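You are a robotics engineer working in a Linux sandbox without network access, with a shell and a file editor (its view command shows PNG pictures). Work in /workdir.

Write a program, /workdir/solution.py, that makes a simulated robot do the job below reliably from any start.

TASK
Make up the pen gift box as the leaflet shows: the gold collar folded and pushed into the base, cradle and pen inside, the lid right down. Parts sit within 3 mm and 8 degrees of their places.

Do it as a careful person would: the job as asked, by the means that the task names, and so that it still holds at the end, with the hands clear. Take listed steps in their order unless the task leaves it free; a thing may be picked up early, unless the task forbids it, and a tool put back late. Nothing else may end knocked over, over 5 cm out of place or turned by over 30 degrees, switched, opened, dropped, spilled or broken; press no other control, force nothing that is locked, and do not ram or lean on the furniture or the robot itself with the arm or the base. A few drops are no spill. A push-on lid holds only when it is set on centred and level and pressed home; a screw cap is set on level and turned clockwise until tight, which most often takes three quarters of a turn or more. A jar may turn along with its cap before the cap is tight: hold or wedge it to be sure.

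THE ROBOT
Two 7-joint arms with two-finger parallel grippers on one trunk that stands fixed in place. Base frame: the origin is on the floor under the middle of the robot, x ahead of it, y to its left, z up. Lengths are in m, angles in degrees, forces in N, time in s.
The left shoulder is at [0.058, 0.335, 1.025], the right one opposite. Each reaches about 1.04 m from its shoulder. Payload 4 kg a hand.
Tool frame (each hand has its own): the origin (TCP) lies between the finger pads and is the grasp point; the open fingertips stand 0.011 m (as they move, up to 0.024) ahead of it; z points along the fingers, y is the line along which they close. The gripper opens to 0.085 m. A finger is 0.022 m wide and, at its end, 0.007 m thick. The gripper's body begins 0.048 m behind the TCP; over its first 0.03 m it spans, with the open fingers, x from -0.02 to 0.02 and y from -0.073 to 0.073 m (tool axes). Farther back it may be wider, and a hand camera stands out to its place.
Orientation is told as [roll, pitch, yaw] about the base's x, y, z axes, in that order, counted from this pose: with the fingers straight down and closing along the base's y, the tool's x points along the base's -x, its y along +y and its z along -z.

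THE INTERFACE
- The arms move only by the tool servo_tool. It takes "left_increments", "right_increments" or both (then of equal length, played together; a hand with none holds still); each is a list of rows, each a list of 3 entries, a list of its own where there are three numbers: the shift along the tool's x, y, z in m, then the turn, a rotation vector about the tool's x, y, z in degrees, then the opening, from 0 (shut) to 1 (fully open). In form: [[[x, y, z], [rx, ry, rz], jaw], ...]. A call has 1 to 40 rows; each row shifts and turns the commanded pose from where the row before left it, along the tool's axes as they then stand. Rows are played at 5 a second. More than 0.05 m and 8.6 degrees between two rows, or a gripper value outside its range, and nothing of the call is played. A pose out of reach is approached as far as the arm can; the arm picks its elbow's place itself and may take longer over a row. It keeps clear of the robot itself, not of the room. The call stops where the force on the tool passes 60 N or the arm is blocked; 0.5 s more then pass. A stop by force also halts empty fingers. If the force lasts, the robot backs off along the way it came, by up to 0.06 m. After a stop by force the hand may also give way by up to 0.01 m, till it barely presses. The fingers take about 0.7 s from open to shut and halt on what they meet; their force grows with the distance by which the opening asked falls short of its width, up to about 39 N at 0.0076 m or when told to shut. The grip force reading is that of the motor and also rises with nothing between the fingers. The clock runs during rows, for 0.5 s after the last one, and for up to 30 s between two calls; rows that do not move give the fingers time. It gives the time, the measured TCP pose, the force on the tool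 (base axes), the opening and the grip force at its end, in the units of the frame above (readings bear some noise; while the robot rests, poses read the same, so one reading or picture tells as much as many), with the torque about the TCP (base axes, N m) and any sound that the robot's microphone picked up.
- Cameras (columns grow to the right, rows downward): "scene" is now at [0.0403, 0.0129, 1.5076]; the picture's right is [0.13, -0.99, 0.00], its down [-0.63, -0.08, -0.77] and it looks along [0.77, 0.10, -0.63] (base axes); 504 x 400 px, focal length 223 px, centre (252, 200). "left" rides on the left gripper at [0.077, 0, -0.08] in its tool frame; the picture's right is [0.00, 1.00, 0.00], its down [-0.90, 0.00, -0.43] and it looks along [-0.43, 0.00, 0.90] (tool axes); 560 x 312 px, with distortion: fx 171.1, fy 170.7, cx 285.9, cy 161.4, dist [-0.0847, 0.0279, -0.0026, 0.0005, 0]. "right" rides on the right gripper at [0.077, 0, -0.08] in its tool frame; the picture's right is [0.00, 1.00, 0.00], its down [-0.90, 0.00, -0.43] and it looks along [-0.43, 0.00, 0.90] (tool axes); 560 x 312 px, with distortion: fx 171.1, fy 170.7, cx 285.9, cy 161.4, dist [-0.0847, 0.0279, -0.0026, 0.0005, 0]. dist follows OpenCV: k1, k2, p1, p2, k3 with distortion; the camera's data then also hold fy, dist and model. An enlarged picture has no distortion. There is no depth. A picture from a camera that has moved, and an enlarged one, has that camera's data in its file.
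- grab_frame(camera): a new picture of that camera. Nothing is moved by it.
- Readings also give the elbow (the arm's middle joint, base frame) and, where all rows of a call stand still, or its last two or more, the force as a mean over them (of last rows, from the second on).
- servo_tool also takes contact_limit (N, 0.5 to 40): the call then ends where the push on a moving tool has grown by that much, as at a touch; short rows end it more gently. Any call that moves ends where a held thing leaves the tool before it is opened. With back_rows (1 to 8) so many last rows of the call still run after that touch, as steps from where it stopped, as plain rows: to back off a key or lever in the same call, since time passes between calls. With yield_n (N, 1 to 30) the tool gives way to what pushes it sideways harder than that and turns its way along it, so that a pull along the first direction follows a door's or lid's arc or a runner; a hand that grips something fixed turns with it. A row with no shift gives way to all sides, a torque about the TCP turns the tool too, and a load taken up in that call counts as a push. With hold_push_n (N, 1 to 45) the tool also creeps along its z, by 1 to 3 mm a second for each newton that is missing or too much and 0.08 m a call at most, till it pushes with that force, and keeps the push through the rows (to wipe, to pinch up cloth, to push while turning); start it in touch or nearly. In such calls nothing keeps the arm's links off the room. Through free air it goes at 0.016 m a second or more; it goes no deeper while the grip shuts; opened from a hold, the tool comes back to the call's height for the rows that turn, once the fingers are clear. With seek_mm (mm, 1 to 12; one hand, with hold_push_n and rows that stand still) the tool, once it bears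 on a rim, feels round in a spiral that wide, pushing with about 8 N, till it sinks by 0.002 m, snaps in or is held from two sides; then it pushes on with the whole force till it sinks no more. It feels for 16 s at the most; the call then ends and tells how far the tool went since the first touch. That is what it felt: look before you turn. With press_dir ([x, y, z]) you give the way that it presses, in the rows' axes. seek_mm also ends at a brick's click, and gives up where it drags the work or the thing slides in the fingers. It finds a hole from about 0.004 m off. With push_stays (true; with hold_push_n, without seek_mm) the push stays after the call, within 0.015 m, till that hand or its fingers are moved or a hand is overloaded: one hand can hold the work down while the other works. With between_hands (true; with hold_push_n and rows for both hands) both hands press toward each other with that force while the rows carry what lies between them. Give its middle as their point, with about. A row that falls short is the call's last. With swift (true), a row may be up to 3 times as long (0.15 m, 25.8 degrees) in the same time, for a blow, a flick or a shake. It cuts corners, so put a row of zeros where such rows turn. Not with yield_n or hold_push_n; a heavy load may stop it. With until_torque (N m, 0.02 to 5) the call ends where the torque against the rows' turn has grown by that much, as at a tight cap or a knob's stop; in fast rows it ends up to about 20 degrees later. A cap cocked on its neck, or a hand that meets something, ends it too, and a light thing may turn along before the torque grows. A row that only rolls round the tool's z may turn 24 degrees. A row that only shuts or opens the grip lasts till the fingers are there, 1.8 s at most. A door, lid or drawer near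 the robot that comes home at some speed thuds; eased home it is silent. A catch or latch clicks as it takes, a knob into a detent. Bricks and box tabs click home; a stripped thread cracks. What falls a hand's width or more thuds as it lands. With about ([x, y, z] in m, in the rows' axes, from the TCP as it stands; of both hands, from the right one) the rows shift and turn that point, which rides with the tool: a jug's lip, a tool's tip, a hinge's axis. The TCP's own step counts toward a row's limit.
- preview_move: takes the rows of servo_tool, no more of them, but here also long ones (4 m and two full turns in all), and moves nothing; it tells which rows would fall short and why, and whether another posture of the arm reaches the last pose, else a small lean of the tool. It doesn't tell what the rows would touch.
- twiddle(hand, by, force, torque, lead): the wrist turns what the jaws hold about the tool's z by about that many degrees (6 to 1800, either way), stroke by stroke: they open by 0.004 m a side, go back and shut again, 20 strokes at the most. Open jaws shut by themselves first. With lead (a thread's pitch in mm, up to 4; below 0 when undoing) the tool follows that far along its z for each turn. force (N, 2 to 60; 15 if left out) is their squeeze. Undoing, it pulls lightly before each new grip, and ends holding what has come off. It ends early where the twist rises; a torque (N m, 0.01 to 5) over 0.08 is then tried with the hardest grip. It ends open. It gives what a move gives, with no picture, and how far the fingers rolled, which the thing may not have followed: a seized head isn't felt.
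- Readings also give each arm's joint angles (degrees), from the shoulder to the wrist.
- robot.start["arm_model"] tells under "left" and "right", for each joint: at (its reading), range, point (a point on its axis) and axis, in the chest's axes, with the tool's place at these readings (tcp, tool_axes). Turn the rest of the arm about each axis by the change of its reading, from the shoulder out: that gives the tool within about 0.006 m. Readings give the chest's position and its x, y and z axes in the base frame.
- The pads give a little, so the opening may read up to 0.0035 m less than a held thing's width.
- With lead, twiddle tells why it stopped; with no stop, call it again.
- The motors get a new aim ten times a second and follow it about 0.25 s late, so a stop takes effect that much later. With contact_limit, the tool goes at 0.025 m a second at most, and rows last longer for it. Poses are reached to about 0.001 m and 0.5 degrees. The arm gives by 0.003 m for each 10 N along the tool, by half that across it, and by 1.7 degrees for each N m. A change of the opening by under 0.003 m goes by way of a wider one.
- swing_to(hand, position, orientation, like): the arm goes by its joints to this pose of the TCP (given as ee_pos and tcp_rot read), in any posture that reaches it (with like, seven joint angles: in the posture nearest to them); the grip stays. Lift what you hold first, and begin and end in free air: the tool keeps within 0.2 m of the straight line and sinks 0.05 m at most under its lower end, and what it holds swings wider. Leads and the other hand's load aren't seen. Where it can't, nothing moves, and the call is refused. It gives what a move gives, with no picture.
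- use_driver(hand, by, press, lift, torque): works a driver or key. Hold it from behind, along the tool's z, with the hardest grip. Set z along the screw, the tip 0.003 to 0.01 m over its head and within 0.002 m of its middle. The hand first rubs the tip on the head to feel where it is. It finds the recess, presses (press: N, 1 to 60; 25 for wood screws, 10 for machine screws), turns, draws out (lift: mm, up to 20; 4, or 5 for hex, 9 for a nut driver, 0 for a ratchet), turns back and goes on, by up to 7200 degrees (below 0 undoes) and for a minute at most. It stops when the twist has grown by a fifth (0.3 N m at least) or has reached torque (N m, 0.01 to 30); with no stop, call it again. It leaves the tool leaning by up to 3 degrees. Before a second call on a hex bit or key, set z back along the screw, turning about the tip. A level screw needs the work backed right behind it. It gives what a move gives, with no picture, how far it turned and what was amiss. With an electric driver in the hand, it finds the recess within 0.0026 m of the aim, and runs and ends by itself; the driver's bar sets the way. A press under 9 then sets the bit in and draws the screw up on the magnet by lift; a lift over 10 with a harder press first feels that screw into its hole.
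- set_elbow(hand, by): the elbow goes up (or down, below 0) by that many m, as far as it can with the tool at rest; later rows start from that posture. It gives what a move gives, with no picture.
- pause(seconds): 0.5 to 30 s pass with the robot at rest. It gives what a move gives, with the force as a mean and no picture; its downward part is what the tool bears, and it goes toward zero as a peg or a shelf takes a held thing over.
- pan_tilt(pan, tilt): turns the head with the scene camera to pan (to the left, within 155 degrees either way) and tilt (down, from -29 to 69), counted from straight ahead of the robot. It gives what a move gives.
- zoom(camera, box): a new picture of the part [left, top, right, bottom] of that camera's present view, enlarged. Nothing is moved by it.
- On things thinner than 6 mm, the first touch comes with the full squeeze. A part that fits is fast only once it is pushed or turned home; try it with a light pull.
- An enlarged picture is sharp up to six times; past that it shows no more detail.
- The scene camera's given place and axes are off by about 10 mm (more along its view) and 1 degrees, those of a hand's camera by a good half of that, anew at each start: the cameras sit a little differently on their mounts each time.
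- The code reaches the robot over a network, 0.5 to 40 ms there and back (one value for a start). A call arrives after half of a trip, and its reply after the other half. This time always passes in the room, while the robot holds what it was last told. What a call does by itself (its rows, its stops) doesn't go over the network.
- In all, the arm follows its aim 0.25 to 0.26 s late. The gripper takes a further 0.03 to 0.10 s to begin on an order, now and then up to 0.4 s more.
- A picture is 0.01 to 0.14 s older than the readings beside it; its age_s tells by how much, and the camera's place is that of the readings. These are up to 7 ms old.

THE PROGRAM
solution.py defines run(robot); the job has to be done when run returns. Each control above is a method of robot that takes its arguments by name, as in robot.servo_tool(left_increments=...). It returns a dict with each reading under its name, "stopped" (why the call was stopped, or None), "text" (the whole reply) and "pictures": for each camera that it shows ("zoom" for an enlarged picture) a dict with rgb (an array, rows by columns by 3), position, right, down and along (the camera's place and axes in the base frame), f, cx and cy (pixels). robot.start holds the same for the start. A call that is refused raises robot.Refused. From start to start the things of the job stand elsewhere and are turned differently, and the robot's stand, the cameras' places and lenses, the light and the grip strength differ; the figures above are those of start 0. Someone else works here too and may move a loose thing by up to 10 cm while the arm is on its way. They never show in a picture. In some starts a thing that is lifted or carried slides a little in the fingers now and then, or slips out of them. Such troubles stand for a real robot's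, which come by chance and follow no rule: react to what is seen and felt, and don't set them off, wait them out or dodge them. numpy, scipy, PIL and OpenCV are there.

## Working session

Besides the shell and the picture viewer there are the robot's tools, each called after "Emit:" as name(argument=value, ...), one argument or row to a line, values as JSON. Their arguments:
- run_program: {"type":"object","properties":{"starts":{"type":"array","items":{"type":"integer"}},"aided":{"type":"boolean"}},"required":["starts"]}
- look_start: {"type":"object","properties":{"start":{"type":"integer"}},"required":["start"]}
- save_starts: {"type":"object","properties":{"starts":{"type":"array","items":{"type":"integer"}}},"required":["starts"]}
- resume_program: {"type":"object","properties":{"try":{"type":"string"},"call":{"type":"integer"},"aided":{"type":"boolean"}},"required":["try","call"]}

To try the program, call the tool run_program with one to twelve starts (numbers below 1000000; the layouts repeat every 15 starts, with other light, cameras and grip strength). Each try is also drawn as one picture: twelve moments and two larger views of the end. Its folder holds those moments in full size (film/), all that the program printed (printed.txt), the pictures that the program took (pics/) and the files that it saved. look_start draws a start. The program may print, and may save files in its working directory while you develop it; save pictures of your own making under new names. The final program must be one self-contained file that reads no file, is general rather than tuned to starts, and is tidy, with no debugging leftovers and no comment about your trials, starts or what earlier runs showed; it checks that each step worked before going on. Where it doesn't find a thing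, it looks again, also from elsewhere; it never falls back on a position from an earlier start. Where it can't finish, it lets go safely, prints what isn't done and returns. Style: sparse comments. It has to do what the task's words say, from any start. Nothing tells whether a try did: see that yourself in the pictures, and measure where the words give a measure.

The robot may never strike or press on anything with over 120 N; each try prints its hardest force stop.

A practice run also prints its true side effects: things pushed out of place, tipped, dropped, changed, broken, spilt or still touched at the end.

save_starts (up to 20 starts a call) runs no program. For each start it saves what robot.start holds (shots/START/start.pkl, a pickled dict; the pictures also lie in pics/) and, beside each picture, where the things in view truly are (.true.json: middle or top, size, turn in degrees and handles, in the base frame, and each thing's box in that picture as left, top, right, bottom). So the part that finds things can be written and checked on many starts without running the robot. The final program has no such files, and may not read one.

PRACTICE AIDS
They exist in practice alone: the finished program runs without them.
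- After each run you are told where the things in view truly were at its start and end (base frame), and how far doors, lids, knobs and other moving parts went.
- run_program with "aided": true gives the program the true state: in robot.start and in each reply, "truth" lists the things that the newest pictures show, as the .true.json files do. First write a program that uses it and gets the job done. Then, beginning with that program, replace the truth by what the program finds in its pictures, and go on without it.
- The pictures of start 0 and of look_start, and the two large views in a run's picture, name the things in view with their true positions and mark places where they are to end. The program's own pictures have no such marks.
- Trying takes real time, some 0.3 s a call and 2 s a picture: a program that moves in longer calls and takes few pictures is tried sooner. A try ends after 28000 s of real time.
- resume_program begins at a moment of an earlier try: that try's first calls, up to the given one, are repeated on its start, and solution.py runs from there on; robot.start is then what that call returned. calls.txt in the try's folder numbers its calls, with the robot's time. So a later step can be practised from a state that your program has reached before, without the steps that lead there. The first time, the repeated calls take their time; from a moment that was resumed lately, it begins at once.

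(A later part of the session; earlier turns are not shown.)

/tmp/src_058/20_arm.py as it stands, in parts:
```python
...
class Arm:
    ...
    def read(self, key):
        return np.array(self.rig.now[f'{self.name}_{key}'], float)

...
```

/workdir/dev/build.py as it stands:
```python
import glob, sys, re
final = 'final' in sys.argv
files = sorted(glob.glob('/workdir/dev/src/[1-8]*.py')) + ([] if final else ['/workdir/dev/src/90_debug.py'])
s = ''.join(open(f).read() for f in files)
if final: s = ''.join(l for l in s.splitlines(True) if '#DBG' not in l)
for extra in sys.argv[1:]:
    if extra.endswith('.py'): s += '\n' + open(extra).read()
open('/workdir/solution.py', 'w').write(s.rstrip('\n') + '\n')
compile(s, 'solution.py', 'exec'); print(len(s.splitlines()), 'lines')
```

```bash
cd /workdir; cat > dev/penstat.py <<'E'
import glob, re, sys, numpy as np
np.set_printoptions(precision=2, suppress=True, linewidth=200)
D, C, M, K = [], [], [], []
num = lambda s: [float(x) for x in re.findall(r'-?\d+\.\d*', s)]
for d in sorted(d for p in sys.argv[1:] for d in glob.glob(f'/workdir/runs/{p}*')):
    try: L = open(d + '/log.txt').read().split('\n')
    except OSError: continue
    box = None; seen = set()
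    for l in L:
        if 'pen down' in l: D.append(num(l.split('pen down')[1])[:3])
        if 'cradle down' in l: C.append(num(l.split('cradle down')[1])[:3])
        if re.search(r'#\d+ box ', l) and 'scene' not in l: box = num(l.split('box')[1])[:3]
        for name, out in (('pen', M), ('cradle', K)):
            if f'{name} packed' in l and name not in seen:
                seen.add(name); v = num(l.split('packed')[1]); e = num(l.split('err')[1]) if 'err' in l else [0, 0, 0]
                out.append([np.hypot(v[0]-box[0], v[1]-box[1]), v[2]-box[2], abs(v[3]), abs(v[4]), e[0], e[1], int(d.split('start')[1])])
for n, A in (('pen down', D), ('cradle down', C)):
    A = np.array(A); print(n, len(A), 'rms', np.sqrt((A**2).mean(0)), 'worst', np.sort(np.hypot(A[:, 0], A[:, 1]))[-6:])
for n, A in (('pen', M), ('cradle', K)):
    A = np.array(A); print(n, len(A), 'mean', A[:, :6].mean(0), 'sd', A[:, :6].std(0)); print(' top off', A[np.argsort(-A[:, 0])[:6]][:, [0, 1, 2, 6]].tolist().__repr__()[:0], A[np.argsort(-A[:, 0])[:6]][:, [0, 1, 2, 6]]); print(' top pitch', np.sort(A[:, 2])[-6:], 'top roll', np.sort(A[:, 3])[-6:])
E
python3 dev/penstat.py 054 055 056 057 058 062
```

```text
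pen down 70 rms [0.56 0.59 0.51] worst [1.48 1.55 1.57 1.59 1.96 1.99]
cradle down 71 rms [0.52 0.46 1.93] worst [1.18 1.19 1.23 1.45 1.46 1.47]
pen 70 mean [ 0.89 21.05  0.19  0.    0.14 -0.04] sd [0.48 0.37 0.24 0.   0.39 0.46]
 top off  [[  3.02  20.6    1.6   65.  ]
 [  2.62  21.     1.1  151.  ]
 [  1.98  20.8    0.1  155.  ]
 [  1.68  20.9    0.3   60.  ]
 [  1.66  20.     0.1   80.  ]
 [  1.53  20.9    0.2   95.  ]]
 top pitch [0.4 0.5 0.6 0.6 1.1 1.6] top roll [0. 0. 0. 0. 0. 0.]
cradle 70 mean [ 0.59  4.3   0.19  0.    0.02 -0.12] sd [0.29 0.23 0.15 0.   0.41 0.47]
 top off  [[  1.49   4.6    0.   103.  ]
 [  1.36   4.4    0.5   60.  ]
 [  1.3    4.6    0.3  105.  ]
 [  1.14   4.6    0.    99.  ]
 [  1.04   4.4    0.2  102.  ]
 [  1.03   4.4    0.2   78.  ]]
 top pitch [0.4 0.4 0.5 0.5 0.7 0.7] top roll [0. 0. 0. 0. 0. 0.]
```

```bash
cd /workdir && ls && cp /tmp/solution_059.py solution.py && python3 dev/build.py final && cmp solution.py /tmp/solution_059.py && echo same; wc -l dev/src/*.py solution.py
```

```text
dev
pics
runs
shots
solution.py
start0
tile.py
1780 lines
same
    69 dev/src/10_geom.py
   241 dev/src/20_arm.py
   190 dev/src/30_shapes.py
   256 dev/src/40_vision.py
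   417 dev/src/50_bench.py
   638 dev/src/60_job.py
    79 dev/src/90_debug.py
  1778 solution.py
  3668 total
```

```bash
cd /workdir && cat dev/src/20_arm.py
```

```text
class Chain:
    """Kinematics of one arm, with the last joint unlimited."""

    def __init__(self, model, chest):
        self.zero = np.radians(model['at'])
        self.low, self.high = np.radians(model['range']).T
        self.low[6], self.high[6] = -np.inf, np.inf
        self.points = np.array(model['point']) + chest
        self.axes = np.array([unit(a) for a in model['axis']])
        self.tcp, self.tool = np.array(model['tcp']) + chest, np.array(model['tool_axes']).T

    def forward(self, q):
        R, t, points, axes = np.eye(3), np.zeros(3), [], []
        turns = Rotation.from_rotvec(self.axes * (q - self.zero)[:, None]).as_matrix()
        for point, axis, turn in zip(self.points, self.axes, turns):
            points.append(R @ point + t)
            axes.append(R @ axis)
            t, R = t + R @ (point - turn @ point), R @ turn
        return R @ self.tcp + t, R @ self.tool, np.array(points), np.array(axes)

    def inverse(self, p, R, q):
        for _ in range(25):
            at, tool, points, axes = self.forward(q)
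            error = np.r_[p - at, 0.3 * np.radians(turn_of(R @ tool.T))]
            if np.linalg.norm(error) < 0.002:
                break
            J = np.r_[np.cross(axes, at - points).T, 0.3 * axes.T]
            for _ in range(2):
                step = J.T @ np.linalg.solve(J @ J.T + 1e-4 * np.eye(6), error)
                J[:, (q + step > self.high) | (q + step < self.low)] = 0
            q = np.clip(q + step * 0.3 / max(0.3, np.abs(step).max()), self.low, self.high)
        return q


class Arm:
    """One arm. p, R and gap are its commanded position, axes and opening; load is what it holds, in the tool frame."""
    WRIST, REACH, FOLDED = 0.3095, 0.722, 0.27

    def __init__(self, rig, name):
        self.rig, self.name = rig, name
        self.side = 1 if name == 'left' else -1
        self.chain = Chain(rig.now['arm_model'][name], np.array(rig.now['chest position']))
        self.shoulder = self.chain.points[1]
        self.gap, self.load, self.origin = OPEN, None, None
        self.sync()

    def read(self, key):
        return np.array(self.rig.now[f'{self.name}_{key}'], float)

    @property
    def pos(self):
        return self.read('ee_pos')

    @property
    def axes(self):
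        return Rotation.from_euler('xyz', self.read('tcp_rot'), degrees=True).as_matrix() @ np.diag([-1.0, 1.0, -1.0])

    @property
    def width(self):
        return float(self.read('width'))

    @property
    def force(self):
        return self.read('ft_force')

    @property
    def carried(self):
        return self.load.carried_by(self.pos, self.axes)

    @property
    def gripping(self):
        return self.width > self.gap + (0.0006 if self.gap == 0 else 0.002)

    @property
    def astray(self):
        return np.linalg.norm(self.pos - self.p) > 0.01 or np.linalg.norm(turn_of(self.axes @ self.R.T)) > 5

    def carry(self, thing):
        self.load = thing.seen_from(self.pos, self.axes)

    def sync(self):
        self.p, self.R = self.pos, self.axes

    def body(self, whole):
        """Convex parts of the gripper, or of the whole arm, where they now are."""
        p, R = self.pos, self.axes
        parts = [p + points @ R.T for points in gripper_shape(self.width)]
        if whole:
            joints = [self.shoulder, self.read('elbow'), p - self.WRIST * R[:, 2], p - 0.13 * R[:, 2]]
            ball = np.array([0.064 * unit(way) for way in product((-1, 0, 1), repeat=3) if any(way)])
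            parts += [np.r_[a + ball, b + ball] for a, b in zip(joints, joints[1:])]
            parts.append(p + block((0.02, 0.105), 0.05, (-0.125, -0.068)) @ R.T)
        return parts

    def spare_reach(self, p, R):
        span = np.linalg.norm(p - self.WRIST * R[:, 2] - self.shoulder)
        return min(self.REACH - span, span - self.FOLDED)

    def within_reach(self, p, R):
        """The position moved level, toward or away from the shoulder, until the arm reaches it."""
        outward = p - self.WRIST * R[:, 2] - self.shoulder
        level = np.hypot(*outward[:2])
        least, most = (np.sqrt(max(span ** 2 - outward[2] ** 2, 0.01)) for span in (self.FOLDED, self.REACH))
        return p + unit(outward * [1, 1, 0]) * (np.clip(level, least, most) - level)

    def rows(self, poses):
        rows, (p, R) = [], (self.p, self.R)
        for p1, R1, gap in poses:
            rows.append([(R.T @ (p1 - p)).tolist(), turn_of(R.T @ R1).tolist(), float(np.clip(gap / OPEN, 0, 1))])
            p, R = p1, R1
        return rows

    def line(self, p=None, R=None, gap=None, step=0.04, rows=1):
        """Poses along a straight move from the commanded pose."""
        shift = np.zeros(3) if p is None else p - self.p
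        turn = np.zeros(3) if R is None else turn_of(R @ self.R.T)
        widen = 0.0 if gap is None else gap - self.gap
        n = int(np.ceil(max(rows, np.linalg.norm(shift) / step - 1e-6, np.linalg.norm(turn) / 8)))
        return [(self.p + shift * t, spin(turn * t) @ self.R, self.gap + widen * t) for t in np.arange(1, n + 1) / n]

    def move(self, p=None, R=None, gap=None, step=0.04, rows=1):
        self.rig.play({self: self.line(p, R, gap, step, rows)})

    def lower(self, p, force, beyond=0.0):
        """Goes down to p and a way beyond, until it pushes with the force; gives how far over p it ends."""
        free, end = self.force[2], p - Z * beyond
        if self.rig.play({self: self.line(end, step=0.003 if force < 5 else 0.002)}, contact_limit=force):
            while self.p[2] > end[2] + 1e-6 and self.force[2] - free < force:
                self.move(np.r_[p[:2], max(end[2], self.p[2] - 0.002)])
        return self.pos[2] - p[2]

    def ease_down(self, p, R, force):
        """Goes down to p in short steps that make up for the arm's own error, unless that takes the force; gives how far over p it ends."""
        free = self.force[2]
        for _ in range(40):
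            error, turn = self.pos - p, turn_of(self.axes @ R.T)
            DBG.say('ease', error * 1e3, turn, self.force, self.read('torque'))  #DBG
            if error[2] < 0.0005 or self.force[2] - free > force:
                break
            self.p = self.p + 0.5 * (self.pos - self.p) * [1, 1, 0]
            self.R = spin(0.5 * turn * (np.abs(turn) > 0.35)) @ self.R
            step = min(error[2], 0.002 if np.hypot(*error[:2]) < 0.001 else 0.0007)
            self.move(np.r_[p[:2], self.p[2] - step], R)
        return error[2]

    def settle(self, tolerance=0.0006, tries=3):
        """Makes up for the arm's own error at the commanded pose."""
        p, R = self.p, self.R
        for _ in range(tries):
            if np.linalg.norm(self.pos - p) < tolerance and np.linalg.norm(turn_of(self.axes @ R.T)) < 0.35:
                break
            self.sync()
            self.move(p, R, rows=2)

    def sweep(self, p, R):
        """Poses to p, R that turn about the vertical the way round that the wrist allows."""
        x, y, z, w = Rotation.from_matrix(R @ self.R.T).as_quat()
        yaw = wrap(2 * np.degrees(np.arctan2(z, w)))
        lean = turn_of(spin(-yaw * Z) @ R @ self.R.T)

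        def pose(t, yaw):
            axes = spin(yaw * t * Z) @ spin(lean * t) @ self.R
            return self.within_reach(self.p + (p - self.p) * t, axes), axes, self.gap

        def wrist_strain(yaw):
            q, worst = np.radians(self.read('joint angles')), 0.0
            for t in np.linspace(0, 1, 3 + int(abs(yaw) / 30))[1:]:
                q = self.chain.inverse(*pose(t, yaw)[:2], q)
                worst = max(worst, abs(np.degrees(q[6])))
            return worst

        if wrist_strain(yaw) > 172:
            yaw = min(yaw, yaw - np.copysign(360, yaw), key=wrist_strain)
        n = int(max(np.linalg.norm(p - self.p) / 0.035, np.hypot(yaw, np.linalg.norm(lean)) / 8)) + 1
        return [pose(t, yaw) for t in np.arange(1, n + 1) / n]

    def travel(self, p, R, gap=None):
        self.gap = self.gap if gap is None else gap
        poses = self.sweep(p, R)
        self.rig.play({self: poses + poses[-1:]})

    def raise_elbow(self, height):
        if self.read('elbow')[2] < height - 0.02:
            self.rig.call('set_elbow', hand=self.name, by=float(height - self.read('elbow')[2]))

    def unwind(self, posture):
        """Brings the joints back toward a posture that leaves them room, with the tool where it is."""
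        if np.abs(self.read('joint angles') - posture).max() > 20:
            with suppress(Setback):
                self.rig.call('swing_to', hand=self.name, position=self.pos.tolist(), orientation=self.read('tcp_rot').tolist(), like=posture)
            self.sync()


class Rig:
    """The robot with its latest readings."""

    def __init__(self, robot):
        self.robot, self.now, self.still = robot, dict(robot.start), True
        self.left, self.right = self.arms = Arm(self, 'left'), Arm(self, 'right')

    def call(self, tool, **arguments):
        try:
            reply = getattr(self.robot, tool)(**arguments)
        except self.robot.Refused as refusal:
            raise Setback(f'{tool} was refused: {refusal}')
        self.now.update(reply)
        self.still = tool in ('pause', 'zoom', 'grab_frame')
        return reply

    def rest(self):
        if not self.still:
            self.call('pause', seconds=0.5)

    def other(self, arm):
        return self.right if arm is self.left else self.left

    def play(self, ways, **options):
        """Plays equally long lists of poses, one for each arm. True if an asked-for touch ended it."""
        repeats = 0
        while all(ways.values()):
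            rows = {f'{arm.name}_increments': arm.rows(way[:40]) for arm, way in ways.items()}
            reply = self.call('servo_tool', **rows, **options)
            for arm, way in ways.items():
                arm.p, arm.R, arm.gap = way[:40][-1]
            why = reply['stopped'] or next((key for key in reply if 'out of reach' in key and any(arm.astray for arm in ways)), None)
            if not why:
                ways = {arm: way[40:] for arm, way in ways.items()}
                continue
            for arm in ways:
                arm.sync()
            if 'as much as was asked' in why:
                return True
            repeats += 1
            if 'left the tool' not in why or any(arm.load for arm in ways) or repeats > 2:
                raise Setback(why)
            arm, way = next(iter(ways.items()))
            near = int(np.argmin([np.linalg.norm(p - arm.p) + 0.003 * np.linalg.norm(turn_of(R @ arm.R.T)) for p, R, _ in way]))
            ways = {arm: way[near:] for arm, way in ways.items()}
        return False
```

```bash
cd /workdir && sed -n 1,330p dev/src/60_job.py
```

```text
class Job(Bench):
    """The steps of the leaflet."""
    CREASED, SPRUNG, HELD, PINCH = 40, 53, 60, 0.034

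    def __init__(self, robot):
        super().__init__(robot)
        self.measured = None

    def placing_reach(self, box):
        """The reach that the worse hand has to spare when it sets something into the box."""
        lean = box.facing(Y).yaw
        return min(arm.spare_reach(box.p + Z * 0.11, downward(lean + 90 + 90 * arm.side, 25)) for arm in self.arms)

    def tray_reach(self, place):
        """The reach to spare when both hands hold the tray over a place."""
        if abs(wrap(place.yaw - 90, 180)) > 35:
            return -1.0
        tray = Thing('collar', place.p + Z * 0.05, place.facing(Y).R, [self.HELD] * 4)
        return min(arm.spare_reach(*self.pinch_pose(arm, tray, k)) for arm, k in zip(self.arms, (2, 3)))

    def working_reach(self, box):
        """The reach to spare for the next work on the box where it stands."""
        if abs(wrap(box.yaw - 90, 180)) > 35 or box.lean > 2 or box.p[2] > self.table + 0.004:
            return -1.0
        if box.name != 'base':
            return self.placing_reach(box)
        pressing = max(arm.spare_reach(box.p + Z * 0.06, downward(box.facing(Y).yaw - 90, 12)) for arm in self.arms)
        return min(pressing, self.tray_reach(box))

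    def handy(self, spot):
        """The reach to spare at a new place for a thing: what is needed, and what is wished for."""
        placing = self.placing_reach(spot)
        return (self.working_reach(spot) - 0.01, placing - 0.025) if spot.name == self.box else (placing + 0.1, 0)

    def movable(self, name):
        with suppress(Setback):
            grip = self.choose_grip(self.things[name], self.free_spot(name, self.handy), self.arms)
            return grip is not None and grip.awkward in (None, name)
        return False

    def shift(self, name):
        """Moves a thing to a free place within easy reach."""
        spot = self.free_spot(name, self.handy)
        if name == self.box:
            self.measured = None
        arm = self.take(name, self.approach(name, spot))
        self.put_down(arm, spot)
        if name == self.box:
            self.measure_box(arm)
        self.park(arm)

    def seated(self, name):
        box = self.things[self.box]
        return Thing(name, box.at(Z * SEATS[name]), box.R)

    def measure(self, name, arm):
        """Measures a thing from two places; gives the views."""
        views = []
        self.park(self.rig.other(arm))
        for swing in (0, 0, 0, 25, 25, 25):
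            self.things.update({part: self.seated(part) for part in self.packed})
            self.look_from(arm, self.things[name].p + Z * 0.02, swing, 42 if views else 14)
            views = self.sight(name, arm, views)
            if len(views) == 2:
                return views
        raise Setback(f'the {name} does not lie still')

    def measure_box(self, arm):
        """Measures the box and what is in it."""
        views = self.measure(self.box, arm)
        for view in views:
            view.about = view.others(self.box) + solids(self.box, self.things[self.box].parts())
        for name in self.packed:
            self.things[name] = fit(views, self.seated(name), [0.003, 0.001, 0.001, 0, 2, 1, *KINDS[name].play], 0.005)
            DBG.fit('packed', views, self.things[name])  #DBG
        self.measured = self.things[self.box]
        self.park(arm)
        self.aim_scene(self.measured, self.picture('scene', self.measured.points(), 0.04))

    def box_stands(self, view, within=0.0025):
        """Whether the scene camera shows the box where it was measured."""
        box = self.measured
        if not box or box is not self.things.get(self.box):
            return False
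        seen = fit([view], box, [0.008, 0.008, 0, 0, 0, 4], 0.008)
        DBG.say('stands', seen.match, (seen.p - box.p) * 1e3, wrap(seen.yaw - box.yaw, 180), 'green', green_share(view, box))  #DBG
        shown = seen.match > 0.45 or green_share(view, box) > 0.8
        return shown and np.linalg.norm(seen.p - box.p) < within and abs(wrap(seen.yaw - box.yaw)) < 2

    def hides_box(self, name):
        """Whether a part has come to lie across the box where that was last measured."""
        hidden, place = self.box not in self.things, self.last_place(name)
        if self.measured is None or place is None or not self.measured.covers(place, 0.1) or (name in ('cradle', 'pen') and not hidden):
            return False
        box = self.things.setdefault(self.box, self.measured)
        across = any(box.covers(point, -0.004) for point in self.find(name).spread(0.9))
        if hidden and not across:
            self.lose(self.box, box.p)
        return across

    def prepare(self, name):
        """Looks over the table before a part goes in, and sees to it that the box stands measured and within reach."""
        loose = [part for part in SEATS if part not in self.packed and self.box in ('base', 'base' if part == 'collar' else 'box')]
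        self.survey(self.box, *loose)
        stands = self.box_stands(self.overview)
        if not stands and name in loose and self.hides_box(name):
            if name != 'collar':
                self.shift(name)
            elif self.creased():
                self.shift_tray()
            else:
                return
            self.survey(self.box, *loose)
        for _ in range(4):
            box = self.find(self.box)
            if self.working_reach(box) < 0.003:
                self.shift(self.box)
            elif not stands:
                self.measure_box(self.nearest(box.p))
            else:
                return
            stands = True
        raise Setback('the box does not stay within reach')

    def goal_for(self, name):
        """The place of a part: under the middle of the collar's top edges, or for the pen in its cradle."""
        box = self.things[self.box]
        if name == 'pen':
            shift = (self.things['cradle'].p - box.p) @ box.R * [0.5, 0.5, 0]
        else:
            edges = [crease + axes[:, 0] * FLAP for crease, axes in (flap_frame(k, box.form[k]) for k in range(4))]
            shift = [(edges[2][0] + edges[3][0]) / 2, (edges[0][1] + edges[1][1]) / 2]
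        return self.seated(name).nudged(shift)

    def fetch(self, name):
        grip = self.approach(name, self.goal_for(name))
        if grip.awkward in (self.box, *SEATS) and self.movable(grip.awkward):
            self.shift(grip.awkward)
            grip = self.approach(name, self.goal_for(name))
        arm = self.take(name, grip)
        if abs(arm.load.R[1, 0]) > sin(3):
            raise Setback(f'the {name} sits askew in the fingers')
        return arm

    def hover(self, arm):
        """Holds the load just over its place, and gives the tool pose at that place."""
        name, height, top, within = arm.load.name, self.CARRY, KINDS[self.box].height, 0.0025
        for _ in range(7):
            goal = self.turned_for(arm, arm.load, self.goal_for(name))
            p, R = arm.load.hand_for(goal)
            if arm.spare_reach(p + Z * (top - SEATS[name]), R) < -0.004:
                raise Setback('the box is out of reach')
            arm.travel(p + Z * (height - SEATS[name]), R)
            view = self.picture('scene', np.r_[self.things[self.box].points(), arm.carried.points()], 0.02)
            if not self.box_stands(view, within):
                arm.travel(arm.p + Y * arm.side * 0.26 + Z * (self.CARRY + 0.02 - height), R)
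                self.measure_box(self.rig.other(arm))
                height, within = self.CARRY, 0.006
                continue
            self.check_load(arm, view)
            before, (p, R) = (p, R), arm.load.hand_for(goal)
            if np.linalg.norm(p - before[0]) < 0.002 and np.linalg.norm(turn_of(R @ before[1].T)) < 1.5 and height < self.CARRY:
                break
            height = top + 0.012
        else:
            raise Setback(f'the {name} does not come to rest over the box')
        arm.move(np.r_[p[:2], arm.p[2] - 0.002], R)
        arm.ease_down(p + Z * (top + 0.003 - SEATS[name]), R, 3)
        DBG.say('poised', name, DBG.off(name, goal))  #DBG
        return p, R

    def presser(self, thing, height, gap):
        """A hand, brought over the thing, and its pose with both fingertips on the long axis at that height."""
        arms = sorted(self.arms, key=lambda arm: -arm.side * thing.p[1])
        options = [(arm, downward(thing.facing(Y).yaw - 90, tilt)) for tilt in (0, 6, 12) for arm in arms]
        arm, R = next((option for option in options if option[0].spare_reach(thing.p + Z * 0.07, option[1]) > 0), options[-2])
        self.park(self.rig.other(arm))
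        p = thing.p + Z * height + R[:, 0] * (0.011 if R[2, 0] > 0.01 else 0) - R[:, 2] * fingertip(gap)
        self.rise(arm, 0.1)
        arm.travel(np.r_[p[:2], self.table + 0.12], R, gap)
        return arm, p, R

    def pinch_pose(self, arm, collar, k, bend=None, out=PINCH):
        """The tool pose that pinches a flap over its top edge."""
        crease, axes = collar.flap(k, bend)
        return crease + axes[:, 0] * out, frame(-axes[:, 0], axes[:, 1] * (arm.side if k < 2 else -arm.side))

    def wall_pose(self, collar, k, bend, back=0.088):
        """The tool pose that pinches a long wall from its end."""
        crease, axes = collar.flap(k, bend)
        away = np.sign(collar.flap(k, 0)[1][0, 0])
        return crease + axes[:, 0] * 0.021 - collar.R[:, 0] * back, frame(collar.R[:, 0], axes[:, 0] * away)

    def creased(self):
        return min(self.find('collar').form[2:]) > 20

    def plan_edge_grip(self, collar, arms):
        """The best grip across a flat end tab, with the collar turned so that this tab is at its +x end."""
        options = []
        for arm, way, tilt, depth in product(arms, (1, -1), (0, 20), (0.009, 0.004)):
            turned = collar.facing(collar.R[:, 0] * way)
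            crease, axes = turned.flap(2)
            R = turned.R @ downward(180, tilt) if depth < 0.005 else downward(turned.yaw + 180, tilt)
            p = crease + axes[:, 0] * 0.021 + R[:, 2] * (depth - fingertip(0.047))
            sunk = self.table - (p + finger_points(0.047) @ R.T)[:, 2].min()
            if sunk > 0:
                p += Z * sunk + R[:, 0] * 0.02 * sin(tilt) * [1, 1, 0]
            # Card that is down on the table is caught only by the corners of leaning fingers.
            low = min((crease + axes @ [0.021, edge, 0])[2] for edge in (HINGE_Y, -HINGE_Y)) < self.table + 0.004
            swing = wrap(bearing(R[:, 0]) - bearing(p - arm.shoulder))
            spare = arm.spare_reach(p + Z * 0.05, R)
            if turned.form[2] < 20 and spare > 0 and abs(swing) < 130 and (tilt or not low):
                crowded, blocker = self.crowding(p + np.r_[finger_points(0.06), finger_points(0.045)] @ R.T, 'collar')
                cost = tilt / 20 + abs(swing) / 90 + max(0, 0.03 - spare) * 30 + 1200 * crowded - 200 * depth
                options.append((Grip(cost, arm, p, R, 0.056 if low or turned.lean > 2 else 0.064, blocker), turned, low))
        if not options:
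            raise Setback('no tab of the collar is within reach')
        return min(options, key=lambda option: option[0].cost)

    def take_blank(self):
        """Grips a flat end tab across its edges and lifts the collar."""
        views = []
        for _ in range(7):
            (_, arm, p, R, gap, blocker), collar, low = self.plan_edge_grip(self.things['collar'], [arm] if views else self.arms)
            if len(views) == 2:
                break
            self.park(self.rig.other(arm))
            self.rise(arm, 0.07)
            arm.travel(p + Z * (0.05 if views else 0.11), R, 0.064)
            views = self.sight('collar', arm, views)
        else:
            raise Setback('the collar does not lie still')
        DBG.say('edge grip', _, blocker, arm.name, low, collar.lean, np.degrees(R[2]))  #DBG
        if max(collar.form[:2]) > self.CREASED and (blocker or collar.lean > 6):
            self.shift_tray()
            raise Setback('the collar had to be laid straight')
        arm.travel(p + Z * 0.022, R, gap)
        self.grasp(arm, p, R, collar, 0.006 * low)
        arm.move(arm.p + Z * 0.05, step=0.012)
        self.rise(arm, 0.125)
        return arm

    def tray_place(self):
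        """A place where both hands reach the creased collar: its block, unless that is unhandy and there is room elsewhere."""
        support = self.things['support']
        place = self.lying('collar', support.p, support.yaw, BLOCK_HEIGHT)
        if self.tray_reach(place) < 0.01 or self.crowding(place.spread(), 'support', 'collar')[1]:
            with suppress(Setback):
                return self.free_spot('collar', lambda spot: (self.tray_reach(spot) - 0.01, 0))
        return place

    def plan_wall_grip(self, collar, place):
        options = []
        for arm, way in product(self.arms, (1, -1)):
            tray = collar.facing(way * collar.R[:, 0])
            poses = [self.pinch_pose(arm, at, 0, tray.form[0], 0.04) for at in (tray, place.facing(Y))]
            spare = min(arm.spare_reach(p + lift, R) for p, R in poses for lift in (0, Z * 0.05 - R[:, 2] * 0.04))
            if spare > 0 and tray.form[0] > 30:
                p, R = poses[0]
                options.append((abs(wrap(bearing(R[:, 0]) - bearing(p - arm.shoulder))) + max(0, 0.04 - spare) * 3000, arm, p, R, tray))
        if not options:
            raise Setback('no wall of the collar is within reach')
        return min(options, key=lambda option: option[0])[1:]

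    def line_up(self, arm, p, R):
        """Brings the fingers in front of a flap that is to be pinched at this pose."""
        self.rise(arm, 0.1)
        arm.travel(p - R[:, 2] * 0.04 + Z * 0.05, R, 0.016)
        arm.raise_elbow(self.table + 0.4)
        arm.move(p - R[:, 2] * 0.04, R)

    def shift_tray(self):
        """Moves the creased collar by a long wall to where both hands reach it."""
        place = self.tray_place()
        arm, p, R, tray = self.plan_wall_grip(self.things['collar'], place)
        self.park(self.rig.other(arm))
        self.line_up(arm, p, R)
        self.pinch(arm, p, R)
        arm.carry(tray)
        arm.origin = place
        del self.things['collar']
        arm.move(arm.within_reach(p + Z * 0.05, R), step=0.012)
        arm.carry(self.see_collar(arm.carried, [arm]))
        self.put_back(arm)

    def take_tray(self):
        """Pinches both tabs of the creased collar where it lies; gives the tray."""
        for _ in range(3):
            self.measure('collar', self.nearest(self.things['collar'].p))
            tray = self.things['collar'].facing(Y)
            poses = {arm: self.pinch_pose(arm, tray, k, out=0.04) for arm, k in zip(self.arms, (2, 3))}
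            fingers = np.vstack([p + finger_points(0.016) @ R.T for p, R in poses.values()])
            if self.tray_reach(tray) > 0 and tray.lean < 6 and not self.crowding(fingers, 'collar', 'support')[1]:
                break
            self.shift_tray()
        else:
            raise Setback('the collar does not come within reach of both hands')
        for arm in self.arms:
            self.line_up(arm, *poses[arm])
        for arm in self.arms:
            self.pinch(arm, *poses[arm])
            arm.origin = tray
        del self.things['collar']
        return self.carry_tray(tray, tray, 0.05, 0.012)

    def see_collar(self, guess, arms, *more_views):
        """Measures the collar in the hands; it may droop from the tab at its +x end."""
        views = [*more_views, *[self.picture(arm.name, guess.points(), 0.015) for arm in arms]]
        play = (0.004, 0.003, 0.004, 3, 5, 2, 8, 8, 5, 5)
        collar = fit(views, guess, play, 0.012)
        if collar.match < 0.75:
            collar = best_of([collar] + [fit(views, guess.nudged([0, 0, -0.0016 * droop, 0, -droop]), play, 0.02) for droop in (-10, 0, 10, 20)])
        DBG.fit('held', views, collar)  #DBG
        if collar.match < 0.5:
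            raise Setback('the collar does not sit in the fingers')
        self.bends = collar.form
        return collar

    def present(self, holder, station):
        """Holds the collar's floor at the station."""
        for _ in range(3):
            if not holder.gripping:
                raise Setback('the collar has slipped out')
            collar = self.see_collar(holder.carried, [holder])
            holder.carry(collar)
            if np.linalg.norm(collar.at(-X * HINGE_X) - station.at(-X * HINGE_X)) < 0.0025 and np.linalg.norm(collar.p - station.p) < 0.002:
                break
            holder.sync()
            holder.move(*holder.load.hand_for(station), rows=3)
            holder.move(rows=1)
```

```bash
cd /workdir && sed -n 330,640p dev/src/60_job.py
```

```text
            holder.move(rows=1)
        return collar

    def pinch(self, arm, p, R):
        arm.settle(0.001)
        arm.move(p, R, step=0.015)
        arm.move(gap=0.0, rows=5)
        arm.move(rows=2)
        DBG.say('pinch', arm.name, arm.width, arm.force, self.rig.other(arm).force)  #DBG
        if not 0.0006 < arm.width < 0.004:
            raise Setback('the fingers missed the card')

    def crease_wall(self, holder, worker, collar, k):
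        start = collar.form[k]
        worker.move(*self.wall_pose(collar, k, start, 0.135), 0.032)
        self.pinch(worker, *self.wall_pose(collar, k, start))
        bends = [*np.linspace(start, 112, 19)[1:], *np.linspace(112, 60, 8)[1:]]
        holder.load.form[k] = self.bends[k] = self.SPRUNG
        self.rig.play({worker: [(*self.wall_pose(collar, k, bend), 0.0) for bend in bends]})
        worker.move(gap=0.017, rows=3)
        worker.move(worker.p - collar.R[:, 0] * 0.06)

    def crease_tabs(self, holder, worker, collar):
        """Takes a tab in each hand and bends both; gives the tray as it then hangs."""
        worker.move(*self.pinch_pose(worker, collar, 3, out=0.078), 0.036)
        self.pinch(worker, *self.pinch_pose(worker, collar, 3))
        worker.carry(collar)
        worker.origin, holder.load = holder.origin, None
        holder.move(gap=0.068, rows=3)
        holder.move(holder.p + Z * 0.04)
        seen = self.see_collar(collar.nudged([0, 0, -0.005, 0, 3.5, 0, 0, 0, -3.5, 3.5]), [holder])
        holder.move(holder.p + collar.R[:, 0] * 0.05)
        holder.travel(*self.pinch_pose(holder, seen, 2, out=0.09), 0.036)
        holder.raise_elbow(self.table + 0.4)
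        self.pinch(holder, *self.pinch_pose(holder, seen, 2))
        holder.carry(seen)
        holder.move(*self.pinch_pose(holder, collar, 2, seen.form[2]), rows=3)
        turns = [(seen.form[2], collar.form[3]), (55, 115), (115, 55), (self.HELD, self.HELD)]
        bends = np.vstack([np.linspace(a, b, int(np.abs(np.subtract(a, b)).max() / 5) + 2)[1:] for a, b in zip(turns, turns[1:])])
        self.bends = np.r_[collar.form[:2], self.SPRUNG, self.SPRUNG]
        tray = Thing('collar', collar.p, collar.R, [*collar.form[:2], self.HELD, self.HELD])
        try:
            self.rig.play({arm: [(*self.pinch_pose(arm, collar, k, bend), 0.0) for bend in bends[:, k - 2]] for arm, k in ((holder, 2), (worker, 3))})
        finally:
            for arm in self.arms:
                arm.carry(tray)
        DBG.say('swept', holder.force, worker.force)  #DBG
        return tray

    def carry_tray(self, tray, place, height, step=0.02):
        """Moves both hands together so that the tray comes to a height over a place."""
        p, R = place.p + Z * height, place.facing(tray.R[:, 0]).R
        turn = turn_of(R @ tray.R.T)
        n = int(max(np.linalg.norm(p - tray.p) / step, np.linalg.norm(turn) / 4)) + 1
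        for arm in self.arms:
            arm.carry(tray)
        self.rig.play({arm: [(tray.p + (p - tray.p) * t + spin(turn * t) @ (arm.p - tray.p), spin(turn * t) @ arm.R, arm.gap)
                             for t in [*np.arange(1, n + 1) / n, 1.0]] for arm in self.arms})
        return tray.placed(p, R)

    def release_tray(self, tray):
        self.things['collar'] = Thing('collar', tray.p, tray.R, [*tray.form[:2], self.SPRUNG, self.SPRUNG])
        for arm in self.arms:
            arm.load = None
        self.rig.play({arm: arm.line(gap=0.017, rows=4) for arm in self.arms})
        self.rig.play({arm: arm.line(arm.p - arm.R[:, 2] * 0.05, rows=4) for arm in self.arms})

    def off_centre(self, tray):
        """How far the worse end of the tray is beside its place over the base."""
        base = self.things['base'].facing(tray.R[:, 0])
        return max(np.abs((tray.at(end) - base.at(end)) @ base.R)[:2].max() for end in (X * HINGE_X, -X * HINGE_X))

    def set_tray(self, tray):
        base = self.things['base']
        tray = self.carry_tray(tray, base, 0.085)
        for height in (0.05, 0.03, 0.03, 0.03):
            tray = self.carry_tray(tray, base, height)
            if not self.box_stands(self.picture('scene', base.points(), 0.04), 0.007):
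                raise Setback('the base has been moved')
            tray = self.see_collar(tray, self.arms)
            if height < 0.04 and self.off_centre(tray) < 0.001:
                break
        self.release_tray(self.carry_tray(tray, base, BASE_HEIGHT, 0.004))

    def fold_collar(self):
        """Creases all four walls in the air; gives the tray, held by both tabs."""
        holder = self.take_blank()
        worker = self.rig.other(holder)
        station = Thing('collar', [0.6, 0, self.table + 0.144], spin(90 * holder.side * Z))
        holder.travel(*holder.load.hand_for(station))
        p, R = self.wall_pose(station, 0, 0, 0.17)
        worker.travel(p + Z * 0.04, R, 0.032)
        collar = self.present(holder, station)
        for k in sorted((0, 1), key=lambda k: station.flap(k, 0)[0][0]):
            for _ in range(3):
                if collar.form[k] < self.CREASED:
                    self.crease_wall(holder, worker, collar, k)
                    collar = self.present(holder, station)
        return self.crease_tabs(holder, worker, collar)

    def press_collar(self):
        base = self.things[self.box]
        arm, bottom, _ = self.presser(base, FLOOR + CARD, 0.076)
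        if self.box == 'base':
            tray = self.things['collar'] = self.see_collar(self.things['collar'], [arm])
            DBG.say('on rim', self.off_centre(tray), tray.lean, DBG.where('base', 'collar'))  #DBG
            if self.off_centre(tray) > 0.0025 or abs(tray.R[2, 1]) > sin(2.3):
                raise Setback('the collar does not sit squarely on the base')
        arm.move(bottom + Z * 0.026, step=0.02)
        arm.settle(0.001)
        short = arm.lower(bottom, 17, 0.016)
        DBG.say('pressed', short, arm.force, arm.width, (arm.pos-bottom)*1e3, DBG.where('base'))  #DBG
        arm.move(np.r_[bottom[:2], arm.pos[2] + 0.012], step=0.006)
        self.rise(arm, 0.12)
        if short > 0.006:
            raise Setback('the collar did not go down')
        for name in ('base', 'collar'):
            self.things.pop(name, None)
        self.box, self.things['box'] = 'box', Thing('box', base.p, base.R)
        self.measure_box(arm)
        if short > 0.003 or self.measured.form[4:].mean() > 0.0025:
            raise Setback('the collar is not right down')

    def collar_step(self):
        self.prepare('collar')
        if self.box == 'base':
            self.set_tray(self.take_tray() if self.creased() else self.fold_collar())
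        self.press_collar()

    def confirm(self, name, arm):
        """Measures whether a part lies in its place, and counts it as packed if so."""
        self.packed = [part for part in self.packed if part != name] + [name]
        self.measure_box(arm)
        part, seat = self.things[name], self.seated(name)
        if part.match < 0.55 or part.lean > 1.5 or np.hypot(*(part.p - seat.p)[:2]) > 0.0026:
            self.packed.remove(name)
            self.lose(name, seat.p)
        return name in self.packed

    def pack(self, name, insert):
        self.prepare(name)
        place = self.last_place(name)
        if place is not None and self.on_box(name, place) and self.confirm(name, self.nearest(place)):
            return
        if not self.confirm(name, insert()):
            raise Setback(f'the {name} is not in its place')

    def insert_cradle(self):
        arm = self.fetch('cradle')
        for _ in range(4):
            p, R = self.hover(arm)
            short = arm.lower(p, 8, 0.008)
            DBG.say('cradle down', (arm.pos - p) * 1e3, arm.force)  #DBG
            if short < 0.008:
                self.let_go(arm, 0.0033)
                return arm
            arm.move(p + Z * self.CARRY, step=0.015)
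        raise Setback('the cradle does not go in')

    def over_cradle(self, p, R, room):
        """The position raised until the fingertips stay that far over the cradle."""
        lowest = (p + finger_points(PEN_WIDTH) @ R.T)[:, 2].min()
        return p + Z * max(0.0, self.seated('cradle').p[2] + CRADLE_HEIGHT + room - lowest)

    def slide_pen(self):
        """Draws a pen that lies too far along the cradle to the middle of it."""
        goal = self.goal_for('pen')
        _, arm, p, R, _, _ = self.approach('pen', goal)
        pen, p = self.things['pen'], self.over_cradle(p, R, -0.001)
        arm.travel(p + Z * 0.025, R, PEN_WIDTH + 0.004)
        self.grasp(arm, p, R, pen)
        arm.move(arm.p + Z * 0.002)
        arm.move(arm.p + (goal.p - pen.p) * [1, 1, 0], rows=3)
        return arm

    def insert_pen(self):
        off = (self.find('pen').p - self.seated('pen').p) @ self.things[self.box].R
        if all(np.abs(off) < (0.012, 0.004, 0.007)):
            arm = self.slide_pen()
        else:
            arm = self.fetch('pen')
            p, R = self.hover(arm)
            p = self.over_cradle(p, R, 0.001)
            arm.move(p + Z * 0.004, rows=3)
            arm.settle(0.0005)
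            if arm.lower(p, 2.5) > 0.0015:
                arm.move(arm.pos + Z * 0.002, rows=2)
            DBG.say('pen down', (arm.pos - p) * 1e3, arm.force, DBG.where('pen', 'cradle'))  #DBG
        # Between the walls the fingers open only a little, and could catch the cradle's ridge: they open wide just above.
        arm.load = None
        arm.move(gap=PEN_WIDTH + 0.003, rows=4)
        arm.move(arm.p + Z * 0.005, rows=2)
        self.let_go(arm, 0.009)
        return arm

    def start_lid(self, arm):
        """Sets the lid on gently, and aims anew where its rim lands on the collar's edge; gives the tool pose with it right down."""
        aside = 0.0
        for force in (7.5, 7.5, 7.5, 7.5, 11, 14):
            p, R = self.hover(arm)
            held, box = arm.load, self.things['box']
            self.check_load(arm)
            DBG.say('last look', (arm.load.p - held.p) * 1e3)  #DBG
            if np.linalg.norm(arm.load.p - held.p) > 0.002:
                continue
            p = p + box.R[:, 1] * aside
            if arm.ease_down(p + Z * 0.007, R, force) < 0.003:
                return p, R
            arm.move(rows=3)
            touch = (arm.pos + np.cross(Z, arm.read('torque')) / max(arm.force[2], 5.0) - box.p) @ box.R[:, 1]
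            DBG.say('LANDED', (arm.pos - p) * 1e3, arm.force, touch * 1e3)  #DBG
            arm.move(arm.p + Z * np.clip(arm.force[2] - 2, 0, 8) * 0.0005)
            DBG.say('relieved', (arm.pos - p) * 1e3, arm.force)  #DBG
            if arm.pos[2] - p[2] < 0.01:
                return p, R
            arm.move(np.r_[arm.p[:2], p[2] + 0.025], step=0.008)
            if abs(touch) > 0.015:
                aside += np.copysign(0.001, touch)
            else:
                aside, self.measured = 0.0, None
        raise Setback('the lid does not go on')

    def insert_lid(self, arm):
        # A lid that has begun to go on is never lifted again: it would draw the collar out.
        p, R = self.start_lid(arm)
        arm.ease_down(p, R, 22 - arm.force[2])
        DBG.say('lid push', arm.pos[2] - p[2], arm.force, arm.read('torque'))  #DBG
        self.let_go(arm)

    def lid_step(self):
        self.prepare('lid')
        if self.box == 'box':
            self.insert_lid(self.fetch('lid'))
            box = self.things['box']
            self.box, self.packed = 'closed', []
            self.things = {'closed': Thing('closed', box.p, box.R)}
        arm, top, _ = self.presser(self.things['closed'], BASE_HEIGHT + LID_HEIGHT, 0.076)
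        arm.move(top + Z * 0.014, step=0.02)
        short = arm.lower(top - Z * 0.003, 12, 0.008) - 0.003
        DBG.say('lid press', short, arm.force, arm.read('torque'))  #DBG
        self.rise(arm, 0.1)
        self.measure_box(arm)
        if short > 0.003 or self.measured.form[2] > 0.003:
            raise Setback('the lid is not right down')
        if np.abs(self.measured.form[:2]).max() > 0.0025:
            raise Setback('the lid is not centred')

    def recover(self):
        """Frees the hands: what they still hold is set down, what they have lost is noted."""
        for arm in self.arms:
            arm.sync()
        bearer = max(self.arms, key=lambda arm: (bool(arm.load), arm.gripping))
        if bearer.load:
            held, holders = bearer.carried, [arm for arm in self.arms if arm.gripping]
            if len(holders) == 2 and all(arm.load for arm in holders):
                self.put_tray_back(held)
            elif holders:
                carrier = bearer if bearer.gripping else holders[0]
                carrier.carry(held)
                carrier.origin = bearer.origin
                self.release(self.rig.other(carrier))
                self.put_back(carrier)
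            else:
                self.lose(held.name, held.p)
        for arm in self.arms:
            self.release(arm)

    def release(self, arm):
        if arm.load or arm.gap == 0:
            self.let_go(arm, 0.016 if arm.gap == 0 else 0.0033)
        self.park(arm)

    def put_tray_back(self, tray):
        place = self.tray_place()
        tray = self.carry_tray(tray, tray, max(0.0, self.table + 0.07 - tray.p[2]))
        tray = self.carry_tray(tray, place, 0.06)
        self.release_tray(self.carry_tray(tray, place, 0.004, 0.008))

    def work(self):
        steps = {'measuring the table': self.calibrate,
                 'collar': self.collar_step,
                 'cradle': lambda: self.pack('cradle', self.insert_cradle),
                 'pen': lambda: self.pack('pen', self.insert_pen),
                 'lid': self.lid_step}
        left, setbacks = list(steps), 0
        while left and setbacks < 8:
            try:
                if setbacks:
                    self.recover()
                DBG.step(left[0])  #DBG
                steps[left[0]]()
                DBG.say('DONE', left[0], DBG.where('base', 'collar', 'cradle', 'pen', 'lid'))  #DBG
                left, setbacks = left[1:], 0
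            except Exception as why:
                print(f'{left[0]}: {why}')
                DBG.trace()  #DBG
                setbacks += 1
        for tidy_up in (self.recover, *[lambda arm=arm: self.release(arm) for arm in self.arms]):
            with suppress(Exception):
                tidy_up()
        print('Not done: ' + ', '.join(left) if left else 'The gift box is made up.')


def run(robot):
    DBG.begin(robot)  #DBG
    Job(robot).work()
    DBG.end()  #DBG
```

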